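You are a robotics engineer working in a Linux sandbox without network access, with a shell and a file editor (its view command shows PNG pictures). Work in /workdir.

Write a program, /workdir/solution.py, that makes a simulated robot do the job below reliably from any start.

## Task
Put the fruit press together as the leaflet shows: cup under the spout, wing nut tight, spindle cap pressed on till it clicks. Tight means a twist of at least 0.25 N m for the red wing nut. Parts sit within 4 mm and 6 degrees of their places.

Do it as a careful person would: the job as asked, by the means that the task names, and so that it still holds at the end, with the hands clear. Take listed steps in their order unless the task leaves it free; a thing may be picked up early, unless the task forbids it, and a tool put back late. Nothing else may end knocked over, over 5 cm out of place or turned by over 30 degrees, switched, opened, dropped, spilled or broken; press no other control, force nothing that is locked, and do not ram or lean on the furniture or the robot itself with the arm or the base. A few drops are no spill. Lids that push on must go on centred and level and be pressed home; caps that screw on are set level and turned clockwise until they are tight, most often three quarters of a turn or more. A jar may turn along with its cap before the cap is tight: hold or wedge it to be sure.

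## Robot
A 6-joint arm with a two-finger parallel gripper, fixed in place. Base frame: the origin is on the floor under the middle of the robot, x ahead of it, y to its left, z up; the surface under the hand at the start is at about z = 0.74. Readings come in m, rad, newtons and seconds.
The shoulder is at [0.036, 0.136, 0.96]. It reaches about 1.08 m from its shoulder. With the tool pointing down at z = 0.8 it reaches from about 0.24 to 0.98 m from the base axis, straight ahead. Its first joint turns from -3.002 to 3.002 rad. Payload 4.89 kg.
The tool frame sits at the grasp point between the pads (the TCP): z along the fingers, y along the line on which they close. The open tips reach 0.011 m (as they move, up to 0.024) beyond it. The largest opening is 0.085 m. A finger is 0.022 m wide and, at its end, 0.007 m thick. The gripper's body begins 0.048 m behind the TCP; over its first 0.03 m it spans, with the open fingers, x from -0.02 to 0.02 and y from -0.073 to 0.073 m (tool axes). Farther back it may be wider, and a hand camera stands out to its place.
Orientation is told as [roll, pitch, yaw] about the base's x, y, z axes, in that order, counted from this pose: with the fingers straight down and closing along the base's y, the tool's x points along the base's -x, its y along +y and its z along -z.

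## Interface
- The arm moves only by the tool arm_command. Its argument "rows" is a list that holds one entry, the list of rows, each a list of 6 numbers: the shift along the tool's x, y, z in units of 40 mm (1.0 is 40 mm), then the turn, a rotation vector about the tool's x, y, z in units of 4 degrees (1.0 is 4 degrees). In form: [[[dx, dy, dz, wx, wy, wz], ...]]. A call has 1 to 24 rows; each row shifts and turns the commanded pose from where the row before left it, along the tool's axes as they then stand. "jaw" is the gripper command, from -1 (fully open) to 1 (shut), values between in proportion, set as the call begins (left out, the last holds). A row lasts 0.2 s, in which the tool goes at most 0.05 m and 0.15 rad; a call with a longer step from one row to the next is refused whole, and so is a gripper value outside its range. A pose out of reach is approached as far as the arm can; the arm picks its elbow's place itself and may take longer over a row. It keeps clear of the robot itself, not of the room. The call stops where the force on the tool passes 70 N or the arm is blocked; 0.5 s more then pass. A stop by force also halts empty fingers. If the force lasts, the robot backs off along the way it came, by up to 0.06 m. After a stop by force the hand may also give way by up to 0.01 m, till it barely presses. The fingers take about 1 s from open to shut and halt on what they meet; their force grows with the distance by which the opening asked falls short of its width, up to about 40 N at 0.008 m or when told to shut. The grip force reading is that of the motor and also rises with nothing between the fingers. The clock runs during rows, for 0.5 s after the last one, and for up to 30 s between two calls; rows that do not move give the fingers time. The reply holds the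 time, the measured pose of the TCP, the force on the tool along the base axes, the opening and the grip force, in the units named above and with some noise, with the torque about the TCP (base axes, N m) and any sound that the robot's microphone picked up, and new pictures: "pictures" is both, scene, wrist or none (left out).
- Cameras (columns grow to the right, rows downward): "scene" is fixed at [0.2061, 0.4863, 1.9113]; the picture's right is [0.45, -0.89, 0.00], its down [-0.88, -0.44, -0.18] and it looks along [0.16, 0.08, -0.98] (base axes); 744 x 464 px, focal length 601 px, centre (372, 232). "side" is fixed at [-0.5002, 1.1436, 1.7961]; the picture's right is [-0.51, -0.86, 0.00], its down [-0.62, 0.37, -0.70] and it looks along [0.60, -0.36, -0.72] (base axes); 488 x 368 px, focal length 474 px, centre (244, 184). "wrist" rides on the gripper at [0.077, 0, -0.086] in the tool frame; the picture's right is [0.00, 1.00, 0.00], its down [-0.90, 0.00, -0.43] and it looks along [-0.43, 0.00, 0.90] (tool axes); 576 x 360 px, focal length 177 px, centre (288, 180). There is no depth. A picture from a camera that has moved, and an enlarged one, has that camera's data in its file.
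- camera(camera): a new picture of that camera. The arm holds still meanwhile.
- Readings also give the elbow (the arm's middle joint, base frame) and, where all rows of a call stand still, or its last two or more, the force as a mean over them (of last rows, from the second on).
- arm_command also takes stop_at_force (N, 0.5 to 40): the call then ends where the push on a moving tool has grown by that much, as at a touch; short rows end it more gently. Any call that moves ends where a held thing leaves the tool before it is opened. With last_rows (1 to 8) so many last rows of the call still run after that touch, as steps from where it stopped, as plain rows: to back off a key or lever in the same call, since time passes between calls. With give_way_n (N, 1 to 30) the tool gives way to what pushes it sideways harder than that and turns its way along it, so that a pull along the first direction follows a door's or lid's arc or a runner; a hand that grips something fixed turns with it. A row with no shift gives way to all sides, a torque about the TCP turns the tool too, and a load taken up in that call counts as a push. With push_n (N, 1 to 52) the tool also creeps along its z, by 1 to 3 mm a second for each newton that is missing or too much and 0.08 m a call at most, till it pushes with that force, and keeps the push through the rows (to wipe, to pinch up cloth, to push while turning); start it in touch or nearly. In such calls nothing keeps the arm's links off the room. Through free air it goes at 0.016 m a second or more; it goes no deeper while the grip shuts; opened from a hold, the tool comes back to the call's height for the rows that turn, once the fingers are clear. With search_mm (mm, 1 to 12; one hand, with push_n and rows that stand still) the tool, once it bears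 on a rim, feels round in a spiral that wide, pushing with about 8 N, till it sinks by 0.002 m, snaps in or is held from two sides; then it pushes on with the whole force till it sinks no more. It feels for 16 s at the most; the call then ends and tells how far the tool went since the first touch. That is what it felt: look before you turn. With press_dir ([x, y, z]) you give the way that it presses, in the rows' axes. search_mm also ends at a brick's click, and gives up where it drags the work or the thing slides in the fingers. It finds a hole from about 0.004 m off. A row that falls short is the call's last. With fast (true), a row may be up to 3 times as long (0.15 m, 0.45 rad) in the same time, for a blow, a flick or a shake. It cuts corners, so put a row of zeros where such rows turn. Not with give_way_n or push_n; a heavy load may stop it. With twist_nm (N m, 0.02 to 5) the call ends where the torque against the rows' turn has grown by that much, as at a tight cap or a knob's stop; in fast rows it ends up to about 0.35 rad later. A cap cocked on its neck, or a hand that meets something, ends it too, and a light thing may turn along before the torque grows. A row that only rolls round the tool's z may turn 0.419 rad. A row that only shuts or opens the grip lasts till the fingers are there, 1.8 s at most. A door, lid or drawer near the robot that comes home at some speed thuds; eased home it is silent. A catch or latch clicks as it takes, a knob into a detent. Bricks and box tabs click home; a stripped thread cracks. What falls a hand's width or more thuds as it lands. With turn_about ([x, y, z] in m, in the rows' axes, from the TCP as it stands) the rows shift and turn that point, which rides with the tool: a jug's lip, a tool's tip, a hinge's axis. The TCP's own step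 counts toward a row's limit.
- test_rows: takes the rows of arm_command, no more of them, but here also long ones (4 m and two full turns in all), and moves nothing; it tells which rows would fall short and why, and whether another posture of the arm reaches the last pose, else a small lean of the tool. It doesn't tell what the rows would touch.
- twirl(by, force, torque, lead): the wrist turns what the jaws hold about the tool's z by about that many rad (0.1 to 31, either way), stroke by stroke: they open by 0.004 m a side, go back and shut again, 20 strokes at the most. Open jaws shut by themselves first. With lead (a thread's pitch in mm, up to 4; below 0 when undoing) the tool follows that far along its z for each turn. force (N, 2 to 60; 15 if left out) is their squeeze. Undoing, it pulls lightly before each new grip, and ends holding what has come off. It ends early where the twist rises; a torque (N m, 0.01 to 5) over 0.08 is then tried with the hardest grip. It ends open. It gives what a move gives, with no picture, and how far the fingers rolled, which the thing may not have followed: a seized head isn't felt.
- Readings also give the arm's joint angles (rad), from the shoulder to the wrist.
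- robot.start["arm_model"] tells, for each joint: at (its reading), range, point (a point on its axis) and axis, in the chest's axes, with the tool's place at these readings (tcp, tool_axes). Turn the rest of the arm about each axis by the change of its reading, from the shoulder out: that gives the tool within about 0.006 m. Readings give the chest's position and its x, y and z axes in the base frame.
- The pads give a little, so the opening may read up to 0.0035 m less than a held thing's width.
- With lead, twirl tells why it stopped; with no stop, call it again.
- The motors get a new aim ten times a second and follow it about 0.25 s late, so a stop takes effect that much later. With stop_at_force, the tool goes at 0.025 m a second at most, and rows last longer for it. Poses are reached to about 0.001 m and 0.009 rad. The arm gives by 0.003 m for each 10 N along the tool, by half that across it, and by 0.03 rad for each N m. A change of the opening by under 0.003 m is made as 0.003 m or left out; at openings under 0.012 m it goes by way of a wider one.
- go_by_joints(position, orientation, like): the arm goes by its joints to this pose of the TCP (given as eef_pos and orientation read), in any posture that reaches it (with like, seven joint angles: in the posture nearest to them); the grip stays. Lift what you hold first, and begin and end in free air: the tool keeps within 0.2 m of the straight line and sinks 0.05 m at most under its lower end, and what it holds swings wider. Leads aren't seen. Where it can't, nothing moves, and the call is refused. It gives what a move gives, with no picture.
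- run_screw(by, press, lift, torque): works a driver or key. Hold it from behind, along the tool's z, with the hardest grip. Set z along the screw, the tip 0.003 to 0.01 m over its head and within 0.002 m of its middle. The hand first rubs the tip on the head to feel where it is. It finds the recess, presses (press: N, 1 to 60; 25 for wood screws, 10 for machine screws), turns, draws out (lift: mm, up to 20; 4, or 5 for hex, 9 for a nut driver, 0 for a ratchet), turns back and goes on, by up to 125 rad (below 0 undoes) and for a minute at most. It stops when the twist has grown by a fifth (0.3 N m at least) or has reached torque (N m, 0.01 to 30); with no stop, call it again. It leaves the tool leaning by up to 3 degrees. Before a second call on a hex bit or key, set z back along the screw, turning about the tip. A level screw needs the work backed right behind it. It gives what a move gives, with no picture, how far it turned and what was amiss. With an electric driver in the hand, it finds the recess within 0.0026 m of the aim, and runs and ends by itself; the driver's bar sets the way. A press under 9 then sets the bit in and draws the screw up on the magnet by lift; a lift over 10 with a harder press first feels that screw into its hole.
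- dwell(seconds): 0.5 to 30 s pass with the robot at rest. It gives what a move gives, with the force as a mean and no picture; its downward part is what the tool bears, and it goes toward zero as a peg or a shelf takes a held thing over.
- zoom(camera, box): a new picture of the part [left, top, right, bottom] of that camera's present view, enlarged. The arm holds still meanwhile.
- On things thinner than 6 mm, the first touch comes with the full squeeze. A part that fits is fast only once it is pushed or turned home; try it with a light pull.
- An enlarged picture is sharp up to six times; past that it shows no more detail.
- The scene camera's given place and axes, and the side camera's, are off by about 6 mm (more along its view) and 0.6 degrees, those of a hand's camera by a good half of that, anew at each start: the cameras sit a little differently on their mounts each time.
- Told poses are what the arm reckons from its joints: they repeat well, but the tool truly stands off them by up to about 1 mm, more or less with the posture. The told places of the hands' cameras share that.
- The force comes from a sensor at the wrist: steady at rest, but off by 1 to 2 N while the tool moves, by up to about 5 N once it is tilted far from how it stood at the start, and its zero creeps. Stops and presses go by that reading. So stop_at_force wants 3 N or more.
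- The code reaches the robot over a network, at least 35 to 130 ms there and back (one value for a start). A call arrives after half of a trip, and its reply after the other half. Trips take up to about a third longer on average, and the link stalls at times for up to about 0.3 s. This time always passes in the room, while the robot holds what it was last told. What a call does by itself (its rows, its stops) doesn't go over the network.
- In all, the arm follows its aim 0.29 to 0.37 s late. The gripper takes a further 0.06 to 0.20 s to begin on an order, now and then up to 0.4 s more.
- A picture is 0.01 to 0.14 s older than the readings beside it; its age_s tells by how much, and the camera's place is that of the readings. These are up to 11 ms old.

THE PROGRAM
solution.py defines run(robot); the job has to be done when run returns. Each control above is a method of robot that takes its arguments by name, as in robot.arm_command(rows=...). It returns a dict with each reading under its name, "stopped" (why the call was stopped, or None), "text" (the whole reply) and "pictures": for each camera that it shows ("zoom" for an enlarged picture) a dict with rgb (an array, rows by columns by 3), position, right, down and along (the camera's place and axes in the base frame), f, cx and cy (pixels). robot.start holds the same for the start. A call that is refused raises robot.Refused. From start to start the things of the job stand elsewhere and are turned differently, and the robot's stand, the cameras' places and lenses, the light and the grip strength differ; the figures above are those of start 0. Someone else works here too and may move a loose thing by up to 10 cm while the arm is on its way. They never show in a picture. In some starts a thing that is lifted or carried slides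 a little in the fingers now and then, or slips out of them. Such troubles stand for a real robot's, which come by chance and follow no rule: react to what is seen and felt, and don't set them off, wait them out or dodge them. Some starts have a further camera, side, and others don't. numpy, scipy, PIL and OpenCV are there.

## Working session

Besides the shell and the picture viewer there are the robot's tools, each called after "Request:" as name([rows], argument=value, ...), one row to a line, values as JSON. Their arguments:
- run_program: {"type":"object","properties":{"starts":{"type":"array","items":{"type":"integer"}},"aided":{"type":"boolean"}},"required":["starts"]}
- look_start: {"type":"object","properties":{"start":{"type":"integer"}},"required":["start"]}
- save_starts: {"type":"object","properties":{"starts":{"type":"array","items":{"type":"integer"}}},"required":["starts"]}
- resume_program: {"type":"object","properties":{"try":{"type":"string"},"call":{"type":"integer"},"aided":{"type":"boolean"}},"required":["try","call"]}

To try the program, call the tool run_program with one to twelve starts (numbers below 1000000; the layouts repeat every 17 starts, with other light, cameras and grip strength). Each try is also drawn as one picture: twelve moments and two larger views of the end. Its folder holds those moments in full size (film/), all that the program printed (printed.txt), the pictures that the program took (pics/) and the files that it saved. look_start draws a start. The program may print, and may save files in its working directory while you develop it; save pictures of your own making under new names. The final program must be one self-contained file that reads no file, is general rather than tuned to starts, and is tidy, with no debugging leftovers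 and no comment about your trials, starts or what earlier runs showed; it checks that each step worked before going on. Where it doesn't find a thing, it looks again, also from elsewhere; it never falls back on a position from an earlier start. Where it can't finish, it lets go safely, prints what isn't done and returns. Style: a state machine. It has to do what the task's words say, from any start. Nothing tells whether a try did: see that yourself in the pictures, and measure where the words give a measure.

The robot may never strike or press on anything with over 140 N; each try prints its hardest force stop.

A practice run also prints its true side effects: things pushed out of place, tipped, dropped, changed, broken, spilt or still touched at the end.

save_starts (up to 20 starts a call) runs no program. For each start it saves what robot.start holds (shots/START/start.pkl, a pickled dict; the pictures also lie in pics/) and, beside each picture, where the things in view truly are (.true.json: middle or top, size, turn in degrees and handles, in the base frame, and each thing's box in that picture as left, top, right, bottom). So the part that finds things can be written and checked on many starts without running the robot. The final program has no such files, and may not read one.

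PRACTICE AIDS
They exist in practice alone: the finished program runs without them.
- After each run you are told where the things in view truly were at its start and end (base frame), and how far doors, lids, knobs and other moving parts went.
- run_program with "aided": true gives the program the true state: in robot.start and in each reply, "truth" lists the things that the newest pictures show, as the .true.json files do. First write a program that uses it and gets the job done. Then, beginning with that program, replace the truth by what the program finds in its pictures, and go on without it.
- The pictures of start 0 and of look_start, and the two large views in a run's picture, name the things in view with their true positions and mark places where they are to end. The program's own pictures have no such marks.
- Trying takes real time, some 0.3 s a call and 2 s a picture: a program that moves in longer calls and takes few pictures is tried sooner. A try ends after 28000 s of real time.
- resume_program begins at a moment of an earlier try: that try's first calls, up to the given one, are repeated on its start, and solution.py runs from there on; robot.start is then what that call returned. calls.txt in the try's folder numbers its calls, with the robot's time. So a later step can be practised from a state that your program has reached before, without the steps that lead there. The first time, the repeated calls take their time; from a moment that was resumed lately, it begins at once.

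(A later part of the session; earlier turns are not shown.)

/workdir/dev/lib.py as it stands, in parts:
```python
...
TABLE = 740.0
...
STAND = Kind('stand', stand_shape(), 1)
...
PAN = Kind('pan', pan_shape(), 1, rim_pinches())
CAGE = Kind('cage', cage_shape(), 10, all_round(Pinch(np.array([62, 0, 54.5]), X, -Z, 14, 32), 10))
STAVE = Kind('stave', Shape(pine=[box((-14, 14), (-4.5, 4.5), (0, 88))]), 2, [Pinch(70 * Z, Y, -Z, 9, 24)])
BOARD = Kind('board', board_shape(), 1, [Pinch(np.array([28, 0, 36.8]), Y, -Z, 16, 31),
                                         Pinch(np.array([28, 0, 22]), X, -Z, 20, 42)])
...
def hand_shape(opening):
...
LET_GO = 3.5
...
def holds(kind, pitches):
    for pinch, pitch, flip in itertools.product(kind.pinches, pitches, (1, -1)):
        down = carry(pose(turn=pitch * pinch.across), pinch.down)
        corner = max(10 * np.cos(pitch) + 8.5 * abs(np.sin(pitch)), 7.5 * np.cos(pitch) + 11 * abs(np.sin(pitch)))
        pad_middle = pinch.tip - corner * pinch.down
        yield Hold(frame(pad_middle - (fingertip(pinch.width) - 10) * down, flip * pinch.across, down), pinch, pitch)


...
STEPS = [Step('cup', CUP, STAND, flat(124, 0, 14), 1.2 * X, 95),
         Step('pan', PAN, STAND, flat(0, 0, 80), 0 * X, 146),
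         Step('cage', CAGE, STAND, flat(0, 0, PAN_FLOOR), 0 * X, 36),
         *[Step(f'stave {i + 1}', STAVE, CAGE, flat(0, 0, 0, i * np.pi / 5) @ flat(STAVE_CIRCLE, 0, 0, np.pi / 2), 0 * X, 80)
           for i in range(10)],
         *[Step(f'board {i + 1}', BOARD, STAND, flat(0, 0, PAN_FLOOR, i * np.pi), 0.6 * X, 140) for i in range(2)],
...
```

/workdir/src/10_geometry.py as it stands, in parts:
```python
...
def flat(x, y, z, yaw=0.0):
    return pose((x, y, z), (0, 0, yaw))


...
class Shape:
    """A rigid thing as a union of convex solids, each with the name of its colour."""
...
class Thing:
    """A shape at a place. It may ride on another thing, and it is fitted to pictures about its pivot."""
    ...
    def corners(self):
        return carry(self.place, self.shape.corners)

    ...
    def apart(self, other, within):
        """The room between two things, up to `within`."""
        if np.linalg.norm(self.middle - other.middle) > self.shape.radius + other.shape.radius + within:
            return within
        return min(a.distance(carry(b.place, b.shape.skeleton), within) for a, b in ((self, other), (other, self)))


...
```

```bash
cd /workdir && cat src/70_job.py dev/hooks.py dev/p1.py dev/truth.py dev/build.sh
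```

```text
# ---------------------------------------------------------------- the job

# A step of the leaflet: the part, the part that it is set on, its place on that one, how far from that place it
# is aimed, and how high above it the part waits to be lined up.
Step = namedtuple('Step', 'name kind base place aim hover')

STEPS = [Step('cup', CUP, STAND, flat(124, 0, 14), 1.2 * X, 95),
         Step('pan', PAN, STAND, flat(0, 0, 80), 0 * X, 146),
         Step('cage', CAGE, STAND, flat(0, 0, PAN_FLOOR), 0 * X, 36),
         *[Step(f'stave {i + 1}', STAVE, CAGE, flat(0, 0, 0, i * np.pi / 5) @ flat(STAVE_CIRCLE, 0, 0, np.pi / 2), 0 * X, 80)
           for i in range(10)],
         *[Step(f'board {i + 1}', BOARD, STAND, flat(0, 0, PAN_FLOOR, i * np.pi), 0.6 * X, 140) for i in range(2)],
         *[Step(f'block {i + 1}', BLOCK, STAND, flat(0, y, 120), 0 * X, 104) for i, y in enumerate((20, -20))],
         Step('plate', PLATE, STAND, flat(0, 0, 158), 0 * X, 66),
         Step('wing nut', NUT, STAND, flat(0, 0, 180), 0 * X, 44),
         Step('cap', CAP, STAND, flat(0, 0, SPINDLE_TOP - 11), 0 * X, 24)]

LOOSE = {PAN: 1, CAGE: 1, CUP: 1, PLATE: 1, NUT: 1, BOARD: 2, BLOCK: 2, CAP: 1}
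LIKELY = 0.3


class GiveUp(Exception):
    """The job can't be finished."""


class Job:
    """A state machine: each state is a method that returns the next state, or None at the end."""

    def __init__(self, robot):
        self.robot, self.arm = robot, Arm(robot)
        self.cameras = Cameras(robot, self.arm)
        self.things, self.fitted = [], {}
        self.step = self.part = self.hold = self.goal = self.load = None
        self.tries = Counter()
        scene = View(robot.start['pictures']['scene'], np.eye(4), 0)
        aim = scene.eye + scene.place[:3, 2] * (TABLE - scene.eye[2]) / scene.place[2, 2]
        self.bearing = np.arctan2(aim[1], aim[0])

    def run(self):
        state = self.survey
        while state:
            state = state()

    # What is known.

    def all_of(self, kind):
        return [thing for thing in self.things if thing.kind is kind]

    def without(self, *things):
        return [thing for thing in self.things if thing not in things]

    def riders(self, base):
        return [thing for thing in self.things if thing.carrier is base]

    def put(self, base, place):
        """Notes a new place for a thing and for all that rides on it."""
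        move = place @ inverse(base.place)
        for thing in [base] + self.riders(base):
            thing.place = move @ thing.place

    def seat(self):
        return self.all_of(self.step.base)[0].place @ self.step.place

    def count(self, what, most):
        self.tries[what] += 1
        if self.tries[what] > most:
            raise GiveUp(f'{what} too often')

    # Looking.

    def spot(self, kind, views, count=1):
        """Adds the likeliest things of a kind that the views, each with its area, show."""
        model = Thing(kind.shape, flat(0, 0, TABLE), kind)
        staves = [Thing(STAVE.shape, model.place @ slot, STAVE) for slot in RACK_SLOTS] if kind is RACK else []
        model = joined(model, staves) if staves else model
        found = [pair for view, area in views for pair in detect(view, model, self.things, area)]
        for mark, thing in sorted(found, key=lambda pair: -pair[0]):
            if mark > LIKELY and len(self.all_of(kind)) < count and all(thing.apart(t, 1) > -3 for t in self.things):
                thing.shape = kind.shape
                self.things += [thing] + [Thing(STAVE.shape, thing.place @ slot, STAVE, thing) for slot in RACK_SLOTS
                                          if kind is RACK]

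    def find_again(self, thing, view, radius):
        """Sets right the place of a thing on the table, if the view shows it within a radius of it."""
        riders = self.riders(thing)
        group, others = joined(thing, riders) if riders else thing.at(thing.place), self.without(thing, *riders)
        found = detect(view, group, others, (group.middle, radius), 4)
        mark, best = max(found, key=lambda pair: pair[0], default=(0, None))
        if mark > LIKELY:
            turn = wrap(yaw_of(best.place @ inverse(thing.place)), 2 * np.pi / (thing.kind.turns or 1000))
            self.put(thing, flat(*best.place[:2, 3], 0, turn) @ shifted(thing.place, -thing.place[:3, 3] * (1, 1, 0)))
        return mark > LIKELY

    def refine(self, thing, view, play, span=3):
        """Fits a thing that is about at its place to the view, and tells its likeness."""
        trial = thing.at(thing.place)
        trial.pivot, others = pose(thing.shape.middle), self.without(thing)
        sweep(trial, view, others, nearby(thing.place, span, 1), 1)
        fit([trial], [view], others, play, (2, 1.5, 1, 0.7, 0.5))
        mark = likeness(view, trial, others)
        if mark > LIKELY:
            self.put(thing, trial.place)
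        return mark

    # The states.

    def survey(self):
        """With the arm out of the way, finds the things in the scene camera's pictures."""
        self.arm.travel(vantage(450 * heading(self.bearing - 1.15), TABLE + 380, 0, []), [])
        whole = self.cameras.look('scene'), (780 * heading(self.bearing), 650)
        tiles = []
        for side in (-0.42, 0, 0.42):
            centre = 760 * heading(self.bearing + side) + TABLE * Z
            tiles.append((self.cameras.look('scene', [centre + 370 * heading(a) for a in range(6)]), (centre, 340)))
        for kind in STAND, RACK, LEAFLET:
            self.spot(kind, [whole])
        for kind, count in LOOSE.items():
            self.spot(kind, tiles, count)
        return self.calibrate

    def calibrate(self):
        """Looks at the stand from four sides to learn how the wrist camera truly sits on the hand."""
        stand, views = self.all_of(STAND)[0], []
        surveyed = stand.place
        self.arm.open_to(FULL_OPENING)
        for roll, height in (-2.3, 360), (-0.8, 270), (0.8, 360), (2.3, 270):
            self.arm.travel(vantage(stand.middle, TABLE + height, roll, self.things), self.things)
            views.append(self.cameras.look('wrist', about([stand], 40)))
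            if len(views) == 1:
                self.find_again(stand, views[0], 130)
        fit([stand], views, self.things, ON_TABLE, (8, 6, 4))
        play = ON_TABLE * (1, 1, 0.2, 0.2, 0.2, 1)
        self.cameras.corrections['wrist'] = fit([stand], views, self.things, play, (6, 5, 4, 3, 2, 1.5, 1, 0.8), CAMERA_PLAY)
        offset = (stand.place - surveyed)[:3, 3]
        self.cameras.corrections['scene'] = pose(offset @ camera_pose(self.cameras.whole['scene'])[:3, :3])
        for thing in self.without(stand):
            thing.place = shifted(thing.place, offset)
        return self.choose

    def choose(self):
        self.step = next((step for step in STEPS if step.name not in self.fitted), None)
        if self.step is None:
            return self.finish
        self.tries.clear()
        free = [thing for thing in self.all_of(self.step.kind) if thing not in self.fitted.values()]
        self.part = min(free, key=lambda thing: np.linalg.norm(thing.middle[:2]))
        return self.plan

    def plan(self):
        """Chooses a hold that suits both ends of the way; failing that, one to set the part down nearer."""
        part, kind = self.part, self.part.kind
        aimed = self.seat() @ pose(self.step.aim)
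        goals = [aimed @ flat(0, 0, 0, 2 * np.pi * i / (kind.turns or 12)) for i in range(kind.turns or 12)]
        others = self.without(part)
        plan = best_hold(part, goals, others, others)
        if plan is None:
            raise GiveUp('no hold')
        self.hold, goal = plan
        self.goal = inverse(self.seat()) @ goal
        return self.approach

    def over(self, place):
        """The pose from which the hand looks at the part at that place, the fingers clear above it."""
        tool = place @ self.hold.tool
        lowest = hand_at(tool, self.hold.pinch.width).corners[:, 2].min()
        return drawn_in(shifted(tool, (self.part.at(place).corners[:, 2].max() - lowest + 30) * Z))

    def approach(self):
        part = self.part
        self.count('went for the part', 8)
        self.arm.open_to(self.hold.pinch.opening)
        self.arm.travel(self.over(part.place), self.things)
        expected = part.place
        view = self.cameras.look('wrist', about([part], 35))
        if part.carrier:
            seen = self.refine(part.carrier, view, ON_TABLE, 8) > LIKELY and self.refine(part, view, ANY_WAY) > LIKELY
        else:
            seen = self.find_again(part, view, 40) and self.refine(part, view, ON_TABLE, 1) > LIKELY
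        if not seen:
            raise GiveUp('part not seen')
        distance, angle = gap(expected, part.place)
        return self.plan if distance > 10 or angle > 0.12 else self.grasp

    def grasp(self):
        arm, part, pinch = self.arm, self.part, self.hold.pinch
        tool = part.place @ self.hold.tool
        arm.move(shifted(tool, (self.over(part.place)[2, 3] - tool[2, 3] - 20) * Z), speed=80)
        if not arm.move(tool, stop_at_force=6):
            raise GiveUp('blocked at grasp')
        arm.open_to(pinch.width - (4 if part.kind is CUP else 8))
        self.things.remove(part)
        part.carrier = None
        self.load = part.at(inverse(arm.tool) @ part.place)
        arm.rise(30, speed=40)
        return self.carry

    def target(self, above):
        """The tool pose that puts the held part so high above its goal."""
        return shifted(self.seat() @ self.goal @ inverse(self.load.place), above * Z)

    def carry(self):
        if not self.arm.travel(self.target(self.step.hover), self.things, self.load):
            raise GiveUp('carry stopped')
        return self.align

    def align(self):
        """Sees the part in the hand and its seat in one picture, and lines the two up."""
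        arm, base = self.arm, self.all_of(self.step.base)[0]
        held = self.load.at(arm.tool @ self.load.place)
        view = self.cameras.look('wrist', about([held, held.at(self.seat())], 40))
        held.place = arm.tool @ self.load.place
        held.pivot = inverse(self.load.place) @ pose((fingertip(arm.opening) - 8) * Z)
        slides = [pose((x, 0, z), (0, a, 0)) for x in range(-6, 7, 2) for z in range(-6, 7, 2) for a in np.arange(-0.12, 0.13, 0.04)]
        sweep(held, view, self.things, [held.place @ held.pivot @ T @ inverse(held.pivot) for T in slides], 2)
        fit([held], [view], self.things, IN_HAND, (3, 2, 1.5, 1, 0.7, 0.5))
        self.load.place = inverse(arm.tool) @ held.place
        view.screens.append(held)
        self.refine(base, view, ON_TABLE, 2)
        distance, angle = gap(arm.tool, self.target(self.step.hover))
        arm.move(self.target(self.step.hover), speed=50, spin=0.3)
        self.count('lined the part up', 8)
        return self.align if distance > 4 or angle > 0.05 else self.insert

    def insert(self):
        arm = self.arm
        arm.move(self.target(0.5), speed=15, stop_at_force=5)
        short = arm.tool[2, 3] - self.target(0)[2, 3]
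        if self.step.kind in (NUT, CAP):
            return None
        if short > 3:
            arm.rise(self.step.hover - short, speed=40)
            return self.align
        return self.release

    def release(self):
        arm, part = self.arm, self.part
        part.place, part.carrier = self.seat() @ self.goal, self.all_of(STAND)[0]
        self.things.append(part)
        arm.open_to(self.hold.pinch.width + LET_GO)
        self.load = None
        arm.rise(self.over(part.place)[2, 3] - arm.tool[2, 3], speed=50)
        return self.check

    def check(self):
        part = self.part
        view = self.cameras.look('wrist', about([part], 25))
        self.refine(part, view, ANY_WAY)
        self.fitted[self.step.name] = part
        return self.choose

    def finish(self):
        return None


def run(robot):
    Job(robot).run()
# ---- dev hooks
import pickle, time, os, sys, traceback, base64
np.set_printoptions(precision=2, suppress=True, linewidth=200)
DEV = dict(calls=0, n=0, job=None, views=[])
def fmt(T): return '[%.1f %.1f %.1f | %.1f %.1f %.1f]' % (*T[:3, 3], *np.degrees(turn_of(T)))
def _wrap_robot(robot):
    class R:
        start = robot.start; Refused = robot.Refused
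        def __getattr__(s, n):
            f = getattr(robot, n)
            def g(**k):
                r = f(**k); DEV['calls'] += 1
                if 'truth' in r and r['truth']: DEV['truth'] = r['truth']
                if n in ('zoom', 'camera'): DEV['piccall'] = DEV['calls']
                else:
                    extra = {a: b for a, b in k.items() if a != 'rows'}
                    snd = [f'{a}={r[a]}' for a in r if 'sound' in a.lower() or 'heard' in a.lower()]
                    if r['stopped'] or snd or (extra and 'fast' not in extra) or DEV.get('verbose'):
                        print('   #%d t%.1f %s' % (DEV['calls'], r['time_s'], extra), 'z%.1f' % (r['eef_pos'][2] * 1e3 - 740), 'F', r['force'], 'M', r['wrist_torque'], 'w%.1f/%.0fN' % (r['grip_width'] * 1e3, r['finger_force']), *snd, 'STOP ' + str(r['stopped']) if r['stopped'] else '')
                return r
            return g
    return R()
_look = Cameras.look
def look(self, name, points=None):
    v = _look(self, name, points); v.call = DEV['calls']; DEV['views'].append(v); return v
Cameras.look = look
def _overlay(v, things, name):
    im = cv2.resize(v.rgb[:, :, ::-1].astype(np.uint8), None, fx=1.5, fy=1.5, interpolation=cv2.INTER_CUBIC)
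    held = [t for t in v.screens if t.kind]; v.screens = [t for t in v.screens if not t.kind]
    for t in things + held:
        if not v.shows(v.project(t.corners)).any(): continue
        o = Outline(v, t, things + held, most=250, spacing=4)
        for u, w in (o.pixels(t.place)[0] + .5) * 1.5: im[int(w), int(u)] = (0, 255, 255) if t in held else (0, 255, 0)
    cv2.putText(im, name, (4, 14), 0, .5, (0, 255, 0), 1)
    cv2.imwrite('ov_%03d.jpg' % v.call, im, [1, 92])
_likeness = likeness
def likeness(view, thing, others):
    m = _likeness(view, thing, others); DEV.setdefault('marks', []).append((thing.kind.name if thing.kind else '?', m)); return m
def dump(job, state):
    T = job.things + ([job.part] if job.part is not None and job.part not in job.things else [])
    ix = lambda t: None if t is None else T.index(t)
    return dict(state=state, things=[(t.kind.name, t.place, ix(t.carrier), t in job.things) for t in T], fitted={k: ix(v) for k, v in job.fitted.items()},
                part=ix(job.part), step=job.step and job.step.name, hold=job.hold and (job.hold.tool, tuple(job.hold.pinch), job.hold.pitch), goal=job.goal,
                load=job.load and job.load.place, corr=job.cameras.corrections, greys=job.cameras.greys, tool=job.arm.tool, bearing=job.bearing,
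                whole={k: {a: (b if a != 'rgb' else b.shape) for a, b in p.items()} for k, p in job.cameras.whole.items()},
                extra={k: v for k, v in vars(job).items() if k in getattr(job, 'KEEP', ()) or k in ('ground', 'parked', 'turned', 'strokes')})
def restore(job, d):
    K = {k.name: k for k in globals().values() if isinstance(k, Kind)}
    T = [Thing(K[n].shape, p, K[n]) for n, p, c, _ in d['things']]
    for t, (_, _, c, _) in zip(T, d['things']): t.carrier = None if c is None else T[c]
    job.things = [t for t, x in zip(T, d['things']) if x[3]]; job.fitted = {k: T[v] for k, v in d['fitted'].items()}
    job.part = None if d['part'] is None else T[d['part']]; job.step = next((s for s in STEPS if s.name == d['step']), None)
    job.hold = d['hold'] and Hold(d['hold'][0], Pinch(*d['hold'][1]), d['hold'][2]); job.goal = d['goal']
    job.load = None if d['load'] is None else job.part.at(d['load'])
    job.cameras.corrections, job.cameras.greys, job.arm.tool, job.bearing = d['corr'], d['greys'], d['tool'], d['bearing']
    job.cameras.whole = {k: {**p, 'rgb': np.zeros(p['rgb'], np.uint8)} for k, p in d['whole'].items()}
    vars(job).update(d['extra'])
def _traced(job, name):
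    f = getattr(Job, name)
    def g():
        DEV['states'][DEV['calls']] = DEV['states'].get(DEV['calls']) or dump(job, name)
        DEV['views'].clear(); DEV['marks'] = []; t0 = time.process_time(); c0 = DEV['calls']
        before = {t: t.place for t in job.things}; load = job.load and job.load.place
        try: return f(job)
        finally:
            best = {}
            for k, m in DEV['marks']: best.setdefault(k, []).append(round(m, 2))
            s = '%s %s #%d-%d cpu%.1f' % (job.step.name if job.step else '', name.upper(), c0, DEV['calls'], time.process_time() - t0)
            s += ''.join(' %s:%s' % (k, ','.join('%.2f' % x for x in sorted(v)[::-1][:4])) for k, v in best.items())
            for t in job.things:
                if t in before and (t.carrier is None or t is job.part or t.kind is CAGE) and name != 'calibrate':
                    if gap(before[t], t.place)[0] > .02 and not (t.carrier and np.allclose(inverse(before[t.carrier]) @ before[t], inverse(t.carrier.place) @ t.place, atol=1e-3)):
                        s += ' d%s%s' % (t.kind.name, fmt(inverse(before[t]) @ t.place))
            if name == 'plan' and job.hold: s += ' pitch %.0f tip %s roll %.1f/%.1f' % (np.degrees(job.hold.pitch), job.hold.pinch.tip, posture(job.part.place @ job.hold.tool).roll, posture(job.arm.tool).roll)
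            if job.load and load is not None and not np.allclose(load, job.load.place): s += ' slide' + fmt(job.load.place @ inverse(load))
            if name == 'calibrate': s += ' cam' + fmt(job.cameras.corrections['wrist']) + ' stand' + fmt(job.all_of(STAND)[0].place)
            if name == 'survey': s += '\n' + '; '.join('%s %.0f %.0f %.0f' % (t.kind.name, *t.place[:2, 3], np.degrees(yaw_of(t.place))) for t in job.things if t.kind is not STAVE)
            print(s, flush=True)
            for v in DEV['views']: _overlay(v, job.things, '%s %s' % (job.step.name if job.step else '', name))
            if DEV.get('stop') and DEV['stop'](job, name): raise SystemExit
    return g
def run(robot):
    DEV['states'] = {}
    r = _wrap_robot(robot)
    if DEV.get('resume'):
        d = pickle.loads(base64.b64decode(DEV['resume'])); DEV['calls'] = d['calls']
        r.start = {**robot.start, 'pictures': {k: {**p, 'rgb': np.zeros(p['rgb'], np.uint8)} for k, p in d['whole'].items()}}
        if 'eef_pos' not in r.start: r.start = {**r.dwell(seconds=0.5), 'pictures': r.start['pictures']}
    job = Job(r)
    for name in STATES: setattr(job, name, _traced(job, name))
    try:
        if DEV.get('resume'):
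            restore(job, d); job.survey = getattr(job, DEV.get('state') or d['state'])
        job.run()
    except SystemExit: pass
    except Exception: traceback.print_exc(file=sys.stdout)
    finally: pickle.dump(DEV['states'], open('states.pkl', 'wb'))
STATES = [n for n in 'survey calibrate choose plan approach grasp carry align insert release check finish search screw tighten press retrieve recover'.split() if hasattr(Job, n)]
from truth import *
import time
class Fake(Job):
    def __init__(s,n):
        s.things=[Thing(k.shape,T,k) for k,T in layout(n)]; s.fitted={}; s.tries=Counter()
for n in range(17):
    j=Fake(n); out=[]; t0=time.time()
    for st in STEPS:
        if st.name in('board 2','block 2') or st.kind in (PLATE,NUT,CAP): continue
        j.choose() ; j.step=st
        j.part=min([t for t in j.all_of(st.kind) if t not in j.fitted.values()],key=lambda t:np.linalg.norm(t.middle[:2]))
        try:
            j.plan(); pick=j.part.place@j.hold.tool; g=j.seat()@j.goal
            a=room(pick,j.hold.pinch.opening,j.without(j.part)); b=room(g@j.hold.tool,j.hold.pinch.width+LET_GO,j.without(j.part))
            hov=posture(shifted(g@j.hold.tool,st.hover*Z)).stretch
            if st.kind is not STAVE or j.hold.pitch or hov>REACH: out.append('%s p%.0f r%.1f/%.1f%s'%(st.name,np.degrees(j.hold.pitch),a,b,' HOV%.0f'%hov if hov>REACH else ''))
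        except GiveUp: out.append(st.name+' NONE'); g=j.seat()
        j.part.place=g; j.fitted[st.name]=j.part
        if st.name=='board 1':
            t=Thing(BOARD.shape,g@flat(0,0,0,np.pi),BOARD); j.things.append(t); j.fitted['board 2']=t
    print(n,'%.0fs'%(time.time()-t0),'; '.join(out))
import json,pickle,numpy as np,sys
sys.path.insert(0,'/workdir/dev')
from lib import *
np.set_printoptions(precision=2,suppress=True,linewidth=170)
def truth_things(things):
    out=[]
    for t in things:
        c=np.array(t['centre'])*1e3; y=np.radians(t['yaw']); n=t['name']; z=t['foot_top_z'][0]*1e3
        if n=='press stand': y-=np.pi/2; out.append((STAND,flat(*(c-42*heading(y))[:2],z,y)))
        elif 'cup' in n: out.append((CUP,flat(*c[:2],z,y)))
        elif 'pan' in n: y-=np.pi/2; out.append((PAN,flat(*(c-18.5*heading(y))[:2],z,y)))
        elif 'cage' in n: out.append((CAGE,flat(*c[:2],z,y+np.pi/10)))
        elif n=='stave': out.append((STAVE,flat(*c[:2],z,y)))
        elif 'board' in n: y+=np.pi/2; out.append((BOARD,flat(*(c-28*heading(y))[:2],z,y)))
        elif 'block' in n: out.append((BLOCK,flat(*c[:2],z,y+np.pi/2)))
    st=[T for k,T in out if k is STAVE]
    if len(st)==10: out.append((RACK,flat(*np.mean([T[:2,3] for T in st],0),740,yaw_of(st[0]))))
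    return out
def layout(n):
    return truth_things(json.load(open(f'/workdir/shots/{n%17}/pics/000_scene.true.json'))['things'])
def grid(ims,cols,out):
    h=max(i.shape[0] for i in ims); w=max(i.shape[1] for i in ims); o=[]
    for i in ims:
        c=np.zeros((h,w,3),np.uint8); c[:i.shape[0],:i.shape[1]]=i; o.append(c)
    while len(o)%cols: o.append(np.zeros((h,w,3),np.uint8))
    cv2.imwrite(out,np.vstack([np.hstack(o[k:k+cols]) for k in range(0,len(o),cols)]))
def overlay(view,things,scale=1,step=None,colour=(0,255,0)):
    im=cv2.resize(view.rgb[:,:,::-1].astype(np.uint8),None,fx=scale,fy=scale,interpolation=cv2.INTER_CUBIC)
    for t in things:
        o=Outline(view,t,things)
        for u,v in (o.pixels(t.place)[0]+.5)*scale: im[int(v),int(u)]=colour
    return im
#!/bin/bash
# usage: dev/build.sh [extra dev files...]  -> solution.py (and dev/lib.py without the extras)
cd /workdir
python3 - "$@" <<'P'
import sys,glob
parts=[open(f).read().strip('\n') for f in sorted(glob.glob('src/*.py'))]
lib='\n\n\n'.join(parts)+'\n'
open('dev/lib.py','w').write(lib)
open('solution.py','w').write(lib+''.join('\n\n'+open(f).read() for f in sys.argv[1:]))
P
python3 -m py_compile solution.py
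```

View /workdir/start0/pics/000_scene.png

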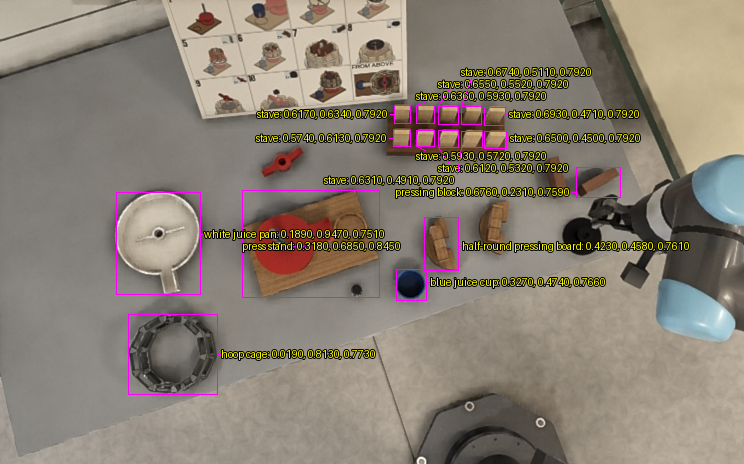

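```bash
cd /workdir && ls runs runs/004_start4 runs/004_start4/* | head -80; ls pics | head -80
```

```text
runs/004_start4/calls.txt
runs/004_start4/film.png
runs/004_start4/printed.txt
runs/004_start4/shots.pkl
runs/004_start4/solution.py

runs:
002_start7
003_start7
004_start4
005_start3
007_start0
007_start1
007_start2
007_start3
007_start4
007_start5
007_start6
007_start7
007_start8

runs/004_start4:
calls.txt
film
film.png
pics
printed.txt
shots.pkl
solution.py

runs/004_start4/film:
00_0s.png
01_6s.png
02_11s.png
03_17s.png
04_22s.png
05_28s.png
06_28s.png
07_33s.png
08_38s.png
09_45s.png
10_51s.png
11_55s.png

runs/004_start4/pics:
000_scene.json
000_scene.png
000_side.json
000_side.png
000_wrist.json
000_wrist.png
002_zoom.json
002_zoom.png
003_zoom.json
003_zoom.png
004_zoom.json
004_zoom.png
006_zoom.json
006_zoom.png
007_zoom.json
007_zoom.png
008_zoom.json
008_zoom.png
011_zoom.json
011_zoom.png
012_zoom.json
012_zoom.png
013_zoom.json
013_zoom.png
015_zoom.json
015_zoom.png
016_zoom.json
016_zoom.png
017_zoom.json
017_zoom.png
021_zoom.json
021_zoom.png
025_zoom.json
025_zoom.png
030_zoom.json
m1.png
m2.png
m3.png
ov_a.png
ov_b.png
ov_c.png
```

```bash
cd /workdir && ls runs/003_start7/pics runs/005_start3/pics | grep -v json | head -100; cd dev && cat > b1.py <<'E'
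from truth import *
stand=Thing(STAND.shape,flat(0,0,TABLE),STAND)
things=[stand]
for st in STEPS:
    if st.kind in (PAN,CAGE): things.append(Thing(st.kind.shape,stand.place@st.place,st.kind))
    if st.kind is STAVE: things.append(Thing(st.kind.shape,flat(0,0,TABLE+84)@st.place,st.kind))
for h in holds(BOARD,[0]):
    tool=flat(0.6,0,TABLE+84)@h.tool
    for op in (h.pinch.width,h.pinch.width+LET_GO):
        hs=hand_shape(round(op))
        print(h.pinch.tip,op,tool[:3,3]-TABLE*Z)
        for i,s in enumerate(hs.solids):
            t=Thing(Shape(black=[s]),tool)
            d=[(round(t.apart(o,10),1),o.kind.name) for o in things]
            if min(d)[0]<3: print('  ',i,min(d),t.corners.min(0)-TABLE*Z,t.corners.max(0)-TABLE*Z)
E
python3 b1.py
```

```text
runs/003_start7/pics:
000_scene.png
000_side.png
000_wrist.png
004_zoom.png
009_zoom.png
014_zoom.png
019_zoom.png
024_zoom.png
029_zoom.png
034_zoom.png
039_zoom.png
044_zoom.png
049_zoom.png
054_zoom.png
059_zoom.png
064_zoom.png
069_zoom.png
074_zoom.png
079_zoom.png
084_zoom.png
089_zoom.png
094_zoom.png
099_zoom.png
103_zoom.png
108_zoom.png
113_zoom.png
118_zoom.png
123_zoom.png
127_zoom.png
132_zoom.png
137_zoom.png
141_zoom.png
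146_zoom.png
150_zoom.png
155_zoom.png
159_zoom.png
163_zoom.png
168_zoom.png
172_zoom.png
177_zoom.png
181_zoom.png
186_zoom.png
190_zoom.png
191_wrist.png

runs/005_start3/pics:
000_scene.png
000_side.png
000_wrist.png
001_zoom.png
002_zoom.png
003_zoom.png
004_zoom.png
005_zoom.png
008_zoom.png
009_zoom.png
013_zoom.png
016_zoom.png
[28.   0.  36.8] 16 [ 28.6    0.   145.25]
   4 (np.float64(-0.0), 'stave') [ 15.6   28.46 165.76] [ 41.6   66.54 221.41]
   9 (np.float64(-0.0), 'stave') [ 15.6  -66.54 165.76] [ 41.6  -28.46 221.41]
[28.   0.  36.8] 19.5 [ 28.6    0.   145.25]
   4 (np.float64(-0.6), 'stave') [ 15.6   30.46 165.87] [ 41.6   66.54 221.79]
   9 (np.float64(-0.6), 'stave') [ 15.6  -66.54 165.87] [ 41.6  -30.46 221.79]
[28.   0.  36.8] 16 [ 28.6    0.   145.25]
   4 (np.float64(-0.0), 'stave') [ 15.6  -66.54 165.76] [ 41.6  -28.46 221.41]
   9 (np.float64(-0.0), 'stave') [ 15.6   28.46 165.76] [ 41.6   66.54 221.41]
[28.   0.  36.8] 19.5 [ 28.6    0.   145.25]
   4 (np.float64(-0.6), 'stave') [ 15.6  -66.54 165.87] [ 41.6  -30.46 221.79]
   9 (np.float64(-0.6), 'stave') [ 15.6   30.46 165.87] [ 41.6   66.54 221.79]
[28  0 22] 20 [ 28.6    0.   130.34]
   1 (np.float64(2.6), 'cage') [ 45.2  -7.3 112. ] [ 52.4   7.3 144. ]
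   2 (np.float64(-4.2), 'stave') [ 41.36  -7.5  144.96] [ 70.14   7.5  162.04]
   3 (np.float64(2.6), 'cage') [ 36.26 -20.   144.96] [ 52.44  20.   213.38]
   4 (np.float64(-4.2), 'stave') [ 59.06 -13.   150.96] [ 95.14  13.   206.88]
   6 (np.float64(-2.4), 'stand') [  4.8  -7.3 112. ] [ 12.    7.3 144. ]
   7 (np.float64(-4.0), 'stand') [-12.94  -7.5  144.96] [ 15.84   7.5  162.04]
   8 (np.float64(-2.5), 'stand') [  4.76 -20.   144.96] [ 20.94  20.   213.38]
   9 (np.float64(-5.3), 'stand') [-37.94 -13.   150.96] [ -1.86  13.   206.88]
   10 (np.float64(-14.8), 'stand') [-13.4  -24.   179.34] [ 70.6   24.   230.34]
[28  0 22] 23.5 [ 28.6    0.   130.34]
   1 (np.float64(0.6), 'cage') [ 47.2   -7.3  112.19] [ 54.4    7.3  144.19]
   2 (np.float64(-3.4), 'cage') [ 43.36  -7.5  145.14] [ 72.14   7.5  162.23]
   3 (np.float64(0.6), 'cage') [ 36.26 -20.   145.14] [ 54.44  20.   213.38]
   4 (np.float64(-3.6), 'stave') [ 61.06 -13.   151.14] [ 95.14  13.   207.33]
   5 (np.float64(2.7), 'stand') [ 10.   -11.   106.19] [ 16.6   11.   143.69]
   6 (np.float64(-3.5), 'stand') [  2.8   -7.3  112.19] [ 10.     7.3  144.19]
   7 (np.float64(-4.0), 'stand') [-14.94  -7.5  145.14] [ 13.84   7.5  162.23]
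   8 (np.float64(-4.4), 'stand') [  2.76 -20.   145.14] [ 20.94  20.   213.38]
   9 (np.float64(-3.4), 'stand') [-37.94 -13.   151.14] [ -3.86  13.   207.33]
   10 (np.float64(-14.8), 'stand') [-13.4  -24.   179.34] [ 70.6   24.   230.34]
[28  0 22] 20 [ 28.6    0.   130.34]
   1 (np.float64(-2.4), 'stand') [  4.8  -7.3 112. ] [ 12.    7.3 144. ]
   2 (np.float64(-4.0), 'stand') [-12.94  -7.5  144.96] [ 15.84   7.5  162.04]
   3 (np.float64(-2.5), 'stand') [  4.76 -20.   144.96] [ 20.94  20.   213.38]
   4 (np.float64(-5.3), 'stand') [-37.94 -13.   150.96] [ -1.86  13.   206.88]
   6 (np.float64(2.6), 'cage') [ 45.2  -7.3 112. ] [ 52.4   7.3 144. ]
   7 (np.float64(-4.2), 'stave') [ 41.36  -7.5  144.96] [ 70.14   7.5  162.04]
   8 (np.float64(2.6), 'cage') [ 36.26 -20.   144.96] [ 52.44  20.   213.38]
   9 (np.float64(-4.2), 'stave') [ 59.06 -13.   150.96] [ 95.14  13.   206.88]
   10 (np.float64(-14.8), 'stand') [-13.4  -24.   179.34] [ 70.6   24.   230.34]
[28  0 22] 23.5 [ 28.6    0.   130.34]
   0 (np.float64(2.7), 'stand') [ 10.   -11.   106.19] [ 16.6   11.   143.69]
   1 (np.float64(-3.5), 'stand') [  2.8   -7.3  112.19] [ 10.     7.3  144.19]
   2 (np.float64(-4.0), 'stand') [-14.94  -7.5  145.14] [ 13.84   7.5  162.23]
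   3 (np.float64(-4.4), 'stand') [  2.76 -20.   145.14] [ 20.94  20.   213.38]
   4 (np.float64(-3.4), 'stand') [-37.94 -13.   151.14] [ -3.86  13.   207.33]
   6 (np.float64(0.6), 'cage') [ 47.2   -7.3  112.19] [ 54.4    7.3  144.19]
   7 (np.float64(-3.4), 'cage') [ 43.36  -7.5  145.14] [ 72.14   7.5  162.23]
   8 (np.float64(0.6), 'cage') [ 36.26 -20.   145.14] [ 54.44  20.   213.38]
   9 (np.float64(-3.6), 'stave') [ 61.06 -13.   151.14] [ 95.14  13.   207.33]
   10 (np.float64(-14.8), 'stand') [-13.4  -24.   179.34] [ 70.6   24.   230.34]
```

```bash
cd /workdir && ls -t runs/*/*.png runs/*/pics/*.png *.png /tmp/*.png 2>/dev/null | grep -v -E '[0-9]{3}_(zoom|scene|side|wrist)' | head -60; find / -name 'grip*.png' -o -name 'fing*.png' 2>/dev/null | grep -v proc | head
```

```text
runs/002_start7/film.png
runs/003_start7/film.png
runs/004_start4/film.png
runs/005_start3/film.png
runs/007_start0/film.png
runs/007_start1/film.png
runs/007_start2/film.png
runs/007_start3/film.png
runs/007_start4/film.png
runs/007_start5/film.png
runs/007_start6/film.png
runs/007_start7/film.png
runs/007_start8/film.png
```

```bash
cd /workdir && ls -la runs/004_start4/pics | tail -12; ls -la runs/003_start7/pics | grep -v -E 'zoom|json'; ls -la runs/005_start3/pics| grep -v json; ls -la runs/002_start7/pics | grep -v json; ls -la /tmp/*.png /tmp/*.jpg pics
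```

```text
-rw-r--r-- 1 agent agent    198 Jan  1  1970 073_wrist.json
-rw-r--r-- 1 agent agent 346478 Jan  1  1970 073_wrist.png
-rw-r--r-- 1 agent agent    198 Jan  1  1970 076_zoom.json
-rw-r--r-- 1 agent agent 396421 Jan  1  1970 076_zoom.png
-rw-r--r-- 1 agent agent    198 Jan  1  1970 077_wrist.json
-rw-r--r-- 1 agent agent 344803 Jan  1  1970 077_wrist.png
-rw-r--r-- 1 agent agent    198 Jan  1  1970 079_zoom.json
-rw-r--r-- 1 agent agent 394682 Jan  1  1970 079_zoom.png
-rw-r--r-- 1 agent agent    198 Jan  1  1970 080_wrist.json
-rw-r--r-- 1 agent agent 346675 Jan  1  1970 080_wrist.png
-rw-r--r-- 1 agent agent    198 Jan  1  1970 083_zoom.json
-rw-r--r-- 1 agent agent 396141 Jan  1  1970 083_zoom.png
total 13740
drwxr-xr-x 2 agent agent   4096 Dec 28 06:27 .
drwxr-xr-x 4 agent agent   4096 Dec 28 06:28 ..
-rw-r--r-- 1 agent agent 571014 Jan  1  1970 000_scene.png
-rw-r--r-- 1 agent agent 247398 Jan  1  1970 000_side.png
-rw-r--r-- 1 agent agent 342375 Jan  1  1970 000_wrist.png
-rw-r--r-- 1 agent agent 357284 Jan  1  1970 191_wrist.png
total 4844
drwxr-xr-x 2 agent agent   4096 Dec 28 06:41 .
drwxr-xr-x 4 agent agent   4096 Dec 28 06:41 ..
-rw-r--r-- 1 agent agent 515875 Jan  1  1970 000_scene.png
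-rw-r--r-- 1 agent agent 295329 Jan  1  1970 000_side.png
-rw-r--r-- 1 agent agent 301952 Jan  1  1970 000_wrist.png
-rw-r--r-- 1 agent agent 535769 Jan  1  1970 001_zoom.png
-rw-r--r-- 1 agent agent 506647 Jan  1  1970 002_zoom.png
-rw-r--r-- 1 agent agent 501535 Jan  1  1970 003_zoom.png
-rw-r--r-- 1 agent agent 492842 Jan  1  1970 004_zoom.png
-rw-r--r-- 1 agent agent 502194 Jan  1  1970 005_zoom.png
-rw-r--r-- 1 agent agent 288735 Jan  1  1970 008_zoom.png
-rw-r--r-- 1 agent agent 304707 Jan  1  1970 009_zoom.png
-rw-r--r-- 1 agent agent 316118 Jan  1  1970 013_zoom.png
-rw-r--r-- 1 agent agent 315762 Jan  1  1970 016_zoom.png
total 6888
drwxr-xr-x 2 agent agent   4096 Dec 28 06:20 .
drwxr-xr-x 4 agent agent   4096 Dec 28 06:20 ..
-rw-r--r-- 1 agent agent 571014 Jan  1  1970 000_scene.png
-rw-r--r-- 1 agent agent 247398 Jan  1  1970 000_side.png
-rw-r--r-- 1 agent agent 342375 Jan  1  1970 000_wrist.png
-rw-r--r-- 1 agent agent 574508 Jan  1  1970 001_zoom.png
-rw-r--r-- 1 agent agent 563077 Jan  1  1970 002_zoom.png
-rw-r--r-- 1 agent agent 557268 Jan  1  1970 003_zoom.png
-rw-r--r-- 1 agent agent 580259 Jan  1  1970 004_zoom.png
-rw-r--r-- 1 agent agent 601324 Jan  1  1970 005_zoom.png
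-rw-r--r-- 1 agent agent 491951 Jan  1  1970 006_zoom.png
-rw-r--r-- 1 agent agent 480776 Jan  1  1970 007_zoom.png
-rw-r--r-- 1 agent agent 499574 Jan  1  1970 008_zoom.png
-rw-r--r-- 1 agent agent 500597 Jan  1  1970 009_zoom.png
-rw-r--r-- 1 agent agent 481024 Jan  1  1970 010_zoom.png
-rw-r--r-- 1 agent agent 463444 Jan  1  1970 011_zoom.png
pics:
total 19440
drwxr-xr-x 2 agent agent    4096 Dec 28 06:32 .
drwxr-xr-x 9 agent agent    4096 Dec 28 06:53 ..
-rw-r--r-- 1 agent agent 2969325 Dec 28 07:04 m1.png
-rw-r--r-- 1 agent agent 3893408 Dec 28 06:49 m2.png
-rw-r--r-- 1 agent agent 3896617 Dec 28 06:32 m3.png
-rw-r--r-- 1 agent agent 3148694 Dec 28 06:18 ov_a.png
-rw-r--r-- 1 agent agent 3288327 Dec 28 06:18 ov_b.png
-rw-r--r-- 1 agent agent 2692023 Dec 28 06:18 ov_c.pngls: cannot access '/tmp/*.png': No such file or directory
ls: cannot access '/tmp/*.jpg': No such file or directory
```

```bash
cd /workdir && ls -la runs/002_start7 runs/003_start7 runs/005_start3; python3 - <<'E'
import pickle
for r in ('004_start4','005_start3','003_start7'):
    d=pickle.load(open(f'runs/{r}/shots.pkl','rb'))
    print(r,type(d), list(d.keys()) if isinstance(d,dict) else [ (x.get('name') if isinstance(x,dict) else type(x)) for x in d])
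E
cat runs/004_start4/printed.txt | head -60; cat mont.py dev/ms.py
```

```text
runs/002_start7:
total 1052
drwxr-xr-x  4 agent agent    4096 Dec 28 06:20 .
drwxr-xr-x 15 agent agent    4096 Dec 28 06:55 ..
-rw-r--r--  1 agent agent     145 Jan  1  1970 calls.txt
drwxr-xr-x  2 agent agent    4096 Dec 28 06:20 film
-rw-r--r--  1 agent agent 1044004 Jan  1  1970 film.png
drwxr-xr-x  2 agent agent    4096 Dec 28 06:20 pics
-rw-r--r--  1 agent agent    5568 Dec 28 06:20 printed.txt
-rw-r--r--  1 agent agent     539 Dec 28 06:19 solution.py

runs/003_start7:
total 26688
drwxr-xr-x  4 agent agent     4096 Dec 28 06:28 .
drwxr-xr-x 15 agent agent     4096 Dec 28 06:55 ..
-rw-r--r--  1 agent agent     3394 Jan  1  1970 calls.txt
drwxr-xr-x  2 agent agent     4096 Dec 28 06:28 film
-rw-r--r--  1 agent agent  1756687 Jan  1  1970 film.png
drwxr-xr-x  2 agent agent     4096 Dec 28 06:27 pics
-rw-r--r--  1 agent agent     6876 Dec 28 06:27 printed.txt
-rw-r--r--  1 agent agent 25533466 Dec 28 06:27 shots.pkl
-rw-r--r--  1 agent agent     4449 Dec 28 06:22 solution.py

runs/005_start3:
total 8612
drwxr-xr-x  4 agent agent    4096 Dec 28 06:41 .
drwxr-xr-x 15 agent agent    4096 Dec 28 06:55 ..
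-rw-r--r--  1 agent agent     243 Jan  1  1970 calls.txt
drwxr-xr-x  2 agent agent    4096 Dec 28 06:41 film
-rw-r--r--  1 agent agent 1113726 Jan  1  1970 film.png
drwxr-xr-x  2 agent agent    4096 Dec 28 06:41 pics
-rw-r--r--  1 agent agent     327 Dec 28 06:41 printed.txt
-rw-r--r--  1 agent agent 7671343 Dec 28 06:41 shots.pkl
-rw-r--r--  1 agent agent    4561 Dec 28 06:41 solution.py
004_start4 <class 'list'> ['stand_0_88', 'tip_0_88', 'fork_0_88', 'stand_0_40', 'tip_0_40', 'fork_0_40', 'stand_75_35', 'tip_75_35', 'fork_75_35', 'stand_-75_35', 'tip_-75_35', 'fork_-75_35', 'pan_0_65', 'pan_30_40', 'pan_-40_40', 'cage_0_88', 'slot_0_88_-1', 'slot_0_88_1', 'cage_0_30', 'slot_0_30_-1', 'slot_0_30_1', 'rack_0_70', 'stave_0_70', 'rack_0_35', 'stave_0_35', 'rack_40_40', 'stave_40_40', 'gripA-1', 'fing-1', 'gripA0', 'fing0', 'gripA0.5', 'fing0.5', 'gripA0.8', 'fing0.8', 'gripA1', 'fing1', 'gripB1']
005_start3 <class 'list'> ['above', 'done', 's7', 's4', 's6', 'leaf-135', 'wabove', 'leaf-165', 'leaf-105']
003_start7 <class 'list'> ['cup_0_85', 'cup_0_45', 'cup_70_45', 'cup_-70_45', 'plate_0_85', 'plate_0_45', 'plate_70_45', 'plate_-70_45', 'board_0_85', 'board_0_45', 'board_70_45', 'board_-70_45', 'block_0_85', 'block_0_45', 'block_70_45', 'block_-70_45', 'nut_0_85', 'nut_0_45', 'nut_70_45', 'nut_-70_45', 'cap_0_85', 'cap_0_45', 'cap_70_45', 'cap_-70_45', 'cage_0_85', 'cage_0_45', 'cage_70_45', 'cage_-70_45', 'pan_0_85', 'pan_0_45', 'pan_35.0_45', 'pan_-35.0_45', 'stand_0_85', 'stand_0_45', 'stand_70_45', 'stand_-70_45', 'rack_0_85', 'rack_0_45', 'rack_35.0_45', 'rack_-35.0_45', 'full']
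stand 0 88 [ 0.85   0.71  -0.198] (array([-0.36, -0.44,  0.06]), array([0.07, 0.09, 0.03])) [0.85, 0.429, 0.0, 1.038, 1.415, 1.58, -0.199] [0.6, -0.3, -0.1] 2.2 3.9
stand 0 40 [ 0.511  0.278 -0.429] (array([25.68, 44.12, 13.67]), array([-7.51,  4.2 ,  0.08])) [0.646, -0.351, 0.0, 2.225, 2.384, 1.365, -0.351] [0.8, -0.4, -0.4] 3.9 9.3
stand 75 35 [ 0.206  0.614 -2.319] (array([-0.17, -0.29, -0.07]), array([ 0.11, -0.06, -0.2 ])) [0.204, 0.347, 0.0, 1.449, 1.297, 0.935, -2.318] [0.7, 0.2, 0.3] 5.9 15.2
stand -75 35 [1.462 0.588 1.784] (array([-0.87, -0.93, -0.57]), array([-0.33, -0.13,  0.15])) [1.464, 0.347, 0.0, 1.538, 1.726, 2.347, 1.785] [0.5, -1.4, -0.7] 8.8 23.2
pan 0 65 [ 1.188  0.725 -0.153] (array([-0.69,  1.08,  0.61]), array([ 0.06, -0.17,  0.11])) [1.189, 0.841, 0.0, 0.955, 2.229, 1.501, -0.155] [1.2, -0.6, 0.2] 12.1 31.9
pan 30 40 [ 0.969  0.609 -0.778] (array([-0.19, -0.31, -0.85]), array([ 0.08,  0.12, -0.12])) [0.969, 0.702, 0.0, 1.463, 2.641, 1.037, -0.775] [1.7, -0.3, -0.2] 15.6 38.7
pan -40 40 [1.412 0.647 0.624] (array([-0.45, -0.77, -0.35]), array([-0.11,  0.29,  0.09])) [1.41, 0.785, 0.0, 1.319, 2.649, 2.019, 0.623] [0.8, -1.1, -0.9] 19.8 47.5
cage 0 88 [ 1.189  0.677 -0.178] (array([ 0.08, -0.4 ,  0.36]), array([-0.17,  0.21, -0.05])) [1.189, 0.689, 0.0, 1.185, 1.819, 1.576, -0.178] [0.3, 0.4, 0.0] 23.6 55.6
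cage 0 30 [ 1.027  0.312 -0.224] (array([-0.54, -0.33,  0.39]), array([ 0.03,  0.07, -0.06])) [1.028, 0.431, 0.0, 2.363, 3.637, 1.311, -0.222] [1.4, -0.8, -0.4] 27.8 64.3
rack 0 70 [ 0.422  0.693 -0.169] (array([ 1.29, -0.53, -1.13]), array([-0.07, -0.18, -0.12])) [0.422, 0.665, 0.0, 1.119, 2.131, 1.513, -0.168] [0.2, -0.8, -0.3] 34.8 79.3
rack 0 35 [ 0.347  0.455 -0.182] (array([-0.08, -0.4 ,  0.09]), array([0.19, 0.23, 0.28])) [0.344, 0.429, 0.0, 1.962, 3.157, 1.384, -0.183] [1.1, -1.5, -0.3] 38.3 86.9
rack 40 40 [ 0.123  0.566 -1.073] (array([ 0.4 , -0.49,  0.25]), array([-0.03, -0.08, -0.03])) [0.122, 0.515, 0.0, 1.613, 2.442, 0.935, -1.073] [0.6, -0.8, -0.6] 41.7 94.1
[-0.     0.226 -0.   ] (array([ 0.1, -2.1, -1.2]), array([ 0.1 , -0.01,  0.17])) [-0.017, -0.25, 0.0, 2.592, 3.915, 1.049, 0.003] [1.5, -2.2, -2.0] 44.8 100.5
-1 0.0852 0.2 45.7
0 0.0428 0.0 47.4
0.5 0.0208 0.1 49.1
0.8 0.0076 0.0 50.6
1 0.0 16.9 51.9
[-0.     0.226  1.571] (array([0.5, 0.3, 0.3]), array([ 0.01, -0.01,  0.05])) [0.0, -0.248, 0.0, 2.585, 3.908, 1.068, 1.571] [1.3, -2.9, -1.5] 54.0 125.9
1 0.0 16.8 54.9
time_s: 54.9
eef_pos: [0.4505, 0.2503, 1.2002]
orientation: [1.571, -0.002, -1.07]
force: [1.4, -2.6, -1.5]
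mean force: [1.35, -2.69, -1.56]
wrist_torque: [0.13, -0.17, 0.44]
grip_width: 0.0
finger_force: 16.8
joint angles: [-0.002, -0.248, 0.0, 2.585, 3.908, 1.068, 1.569]
elbow: [-0.0439, 0.007, 1.3719]
joints allow a turn about the tool's z of: [1.396, -4.538]
chest position: [0.0, -0.0001, 0.9599]
chest axes: [[1.0, 0.0, 0.0], [0.0, 1.0, 0.0], [0.0, 0.0, 1.0]]
import sys, cv2, numpy as np
out=sys.argv[1]; cols=int(sys.argv[2]); files=sys.argv[3:]
ims=[cv2.imread(f) for f in files]
h=max(i.shape[0] for i in ims); w=max(i.shape[1] for i in ims)
o=[]
for i in ims:
    c=np.zeros((h,w,3),np.uint8); c[:i.shape[0],:i.shape[1]]=i; o.append(c)
while len(o)%cols: o.append(np.zeros((h,w,3),np.uint8))
cv2.imwrite(out,np.vstack([np.hstack(o[k:k+cols]) for k in range(0,len(o),cols)]))
import sys,pickle,cv2,numpy as np
S=pickle.load(open(sys.argv[1],'rb')); out=sys.argv[2]; cols=int(sys.argv[3]); pats=sys.argv[4:]
ims=[]
for i,s in enumerate(S):
    if any(s['name'].startswith(p) for p in pats):
        im=s['pic']['rgb'][:,:,::-1].copy(); cv2.putText(im,f"{i} {s['name']} f{s['pic']['f']:.0f}",(3,12),0,0.45,(0,255,0),1); ims.append(im)
h=max(i.shape[0] for i in ims); w=max(i.shape[1] for i in ims)
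o=[]
for i in ims:
    c=np.zeros((h,w,3),np.uint8); c[:i.shape[0],:i.shape[1]]=i; o.append(c)
while len(o)%cols: o.append(np.zeros((h,w,3),np.uint8))
cv2.imwrite(out,np.vstack([np.hstack(o[k:k+cols]) for k in range(0,len(o),cols)]))
```

```bash
cd /workdir && python3 dev/ms.py runs/004_start4/shots.pkl pics/m1.png 2 gripA-1 gripA0.5 gripA0 gripB1 && python3 dev/ms.py runs/005_start3/shots.pkl pics/m2.png 2 done s7 s6 above
```

```text
(no output)
```

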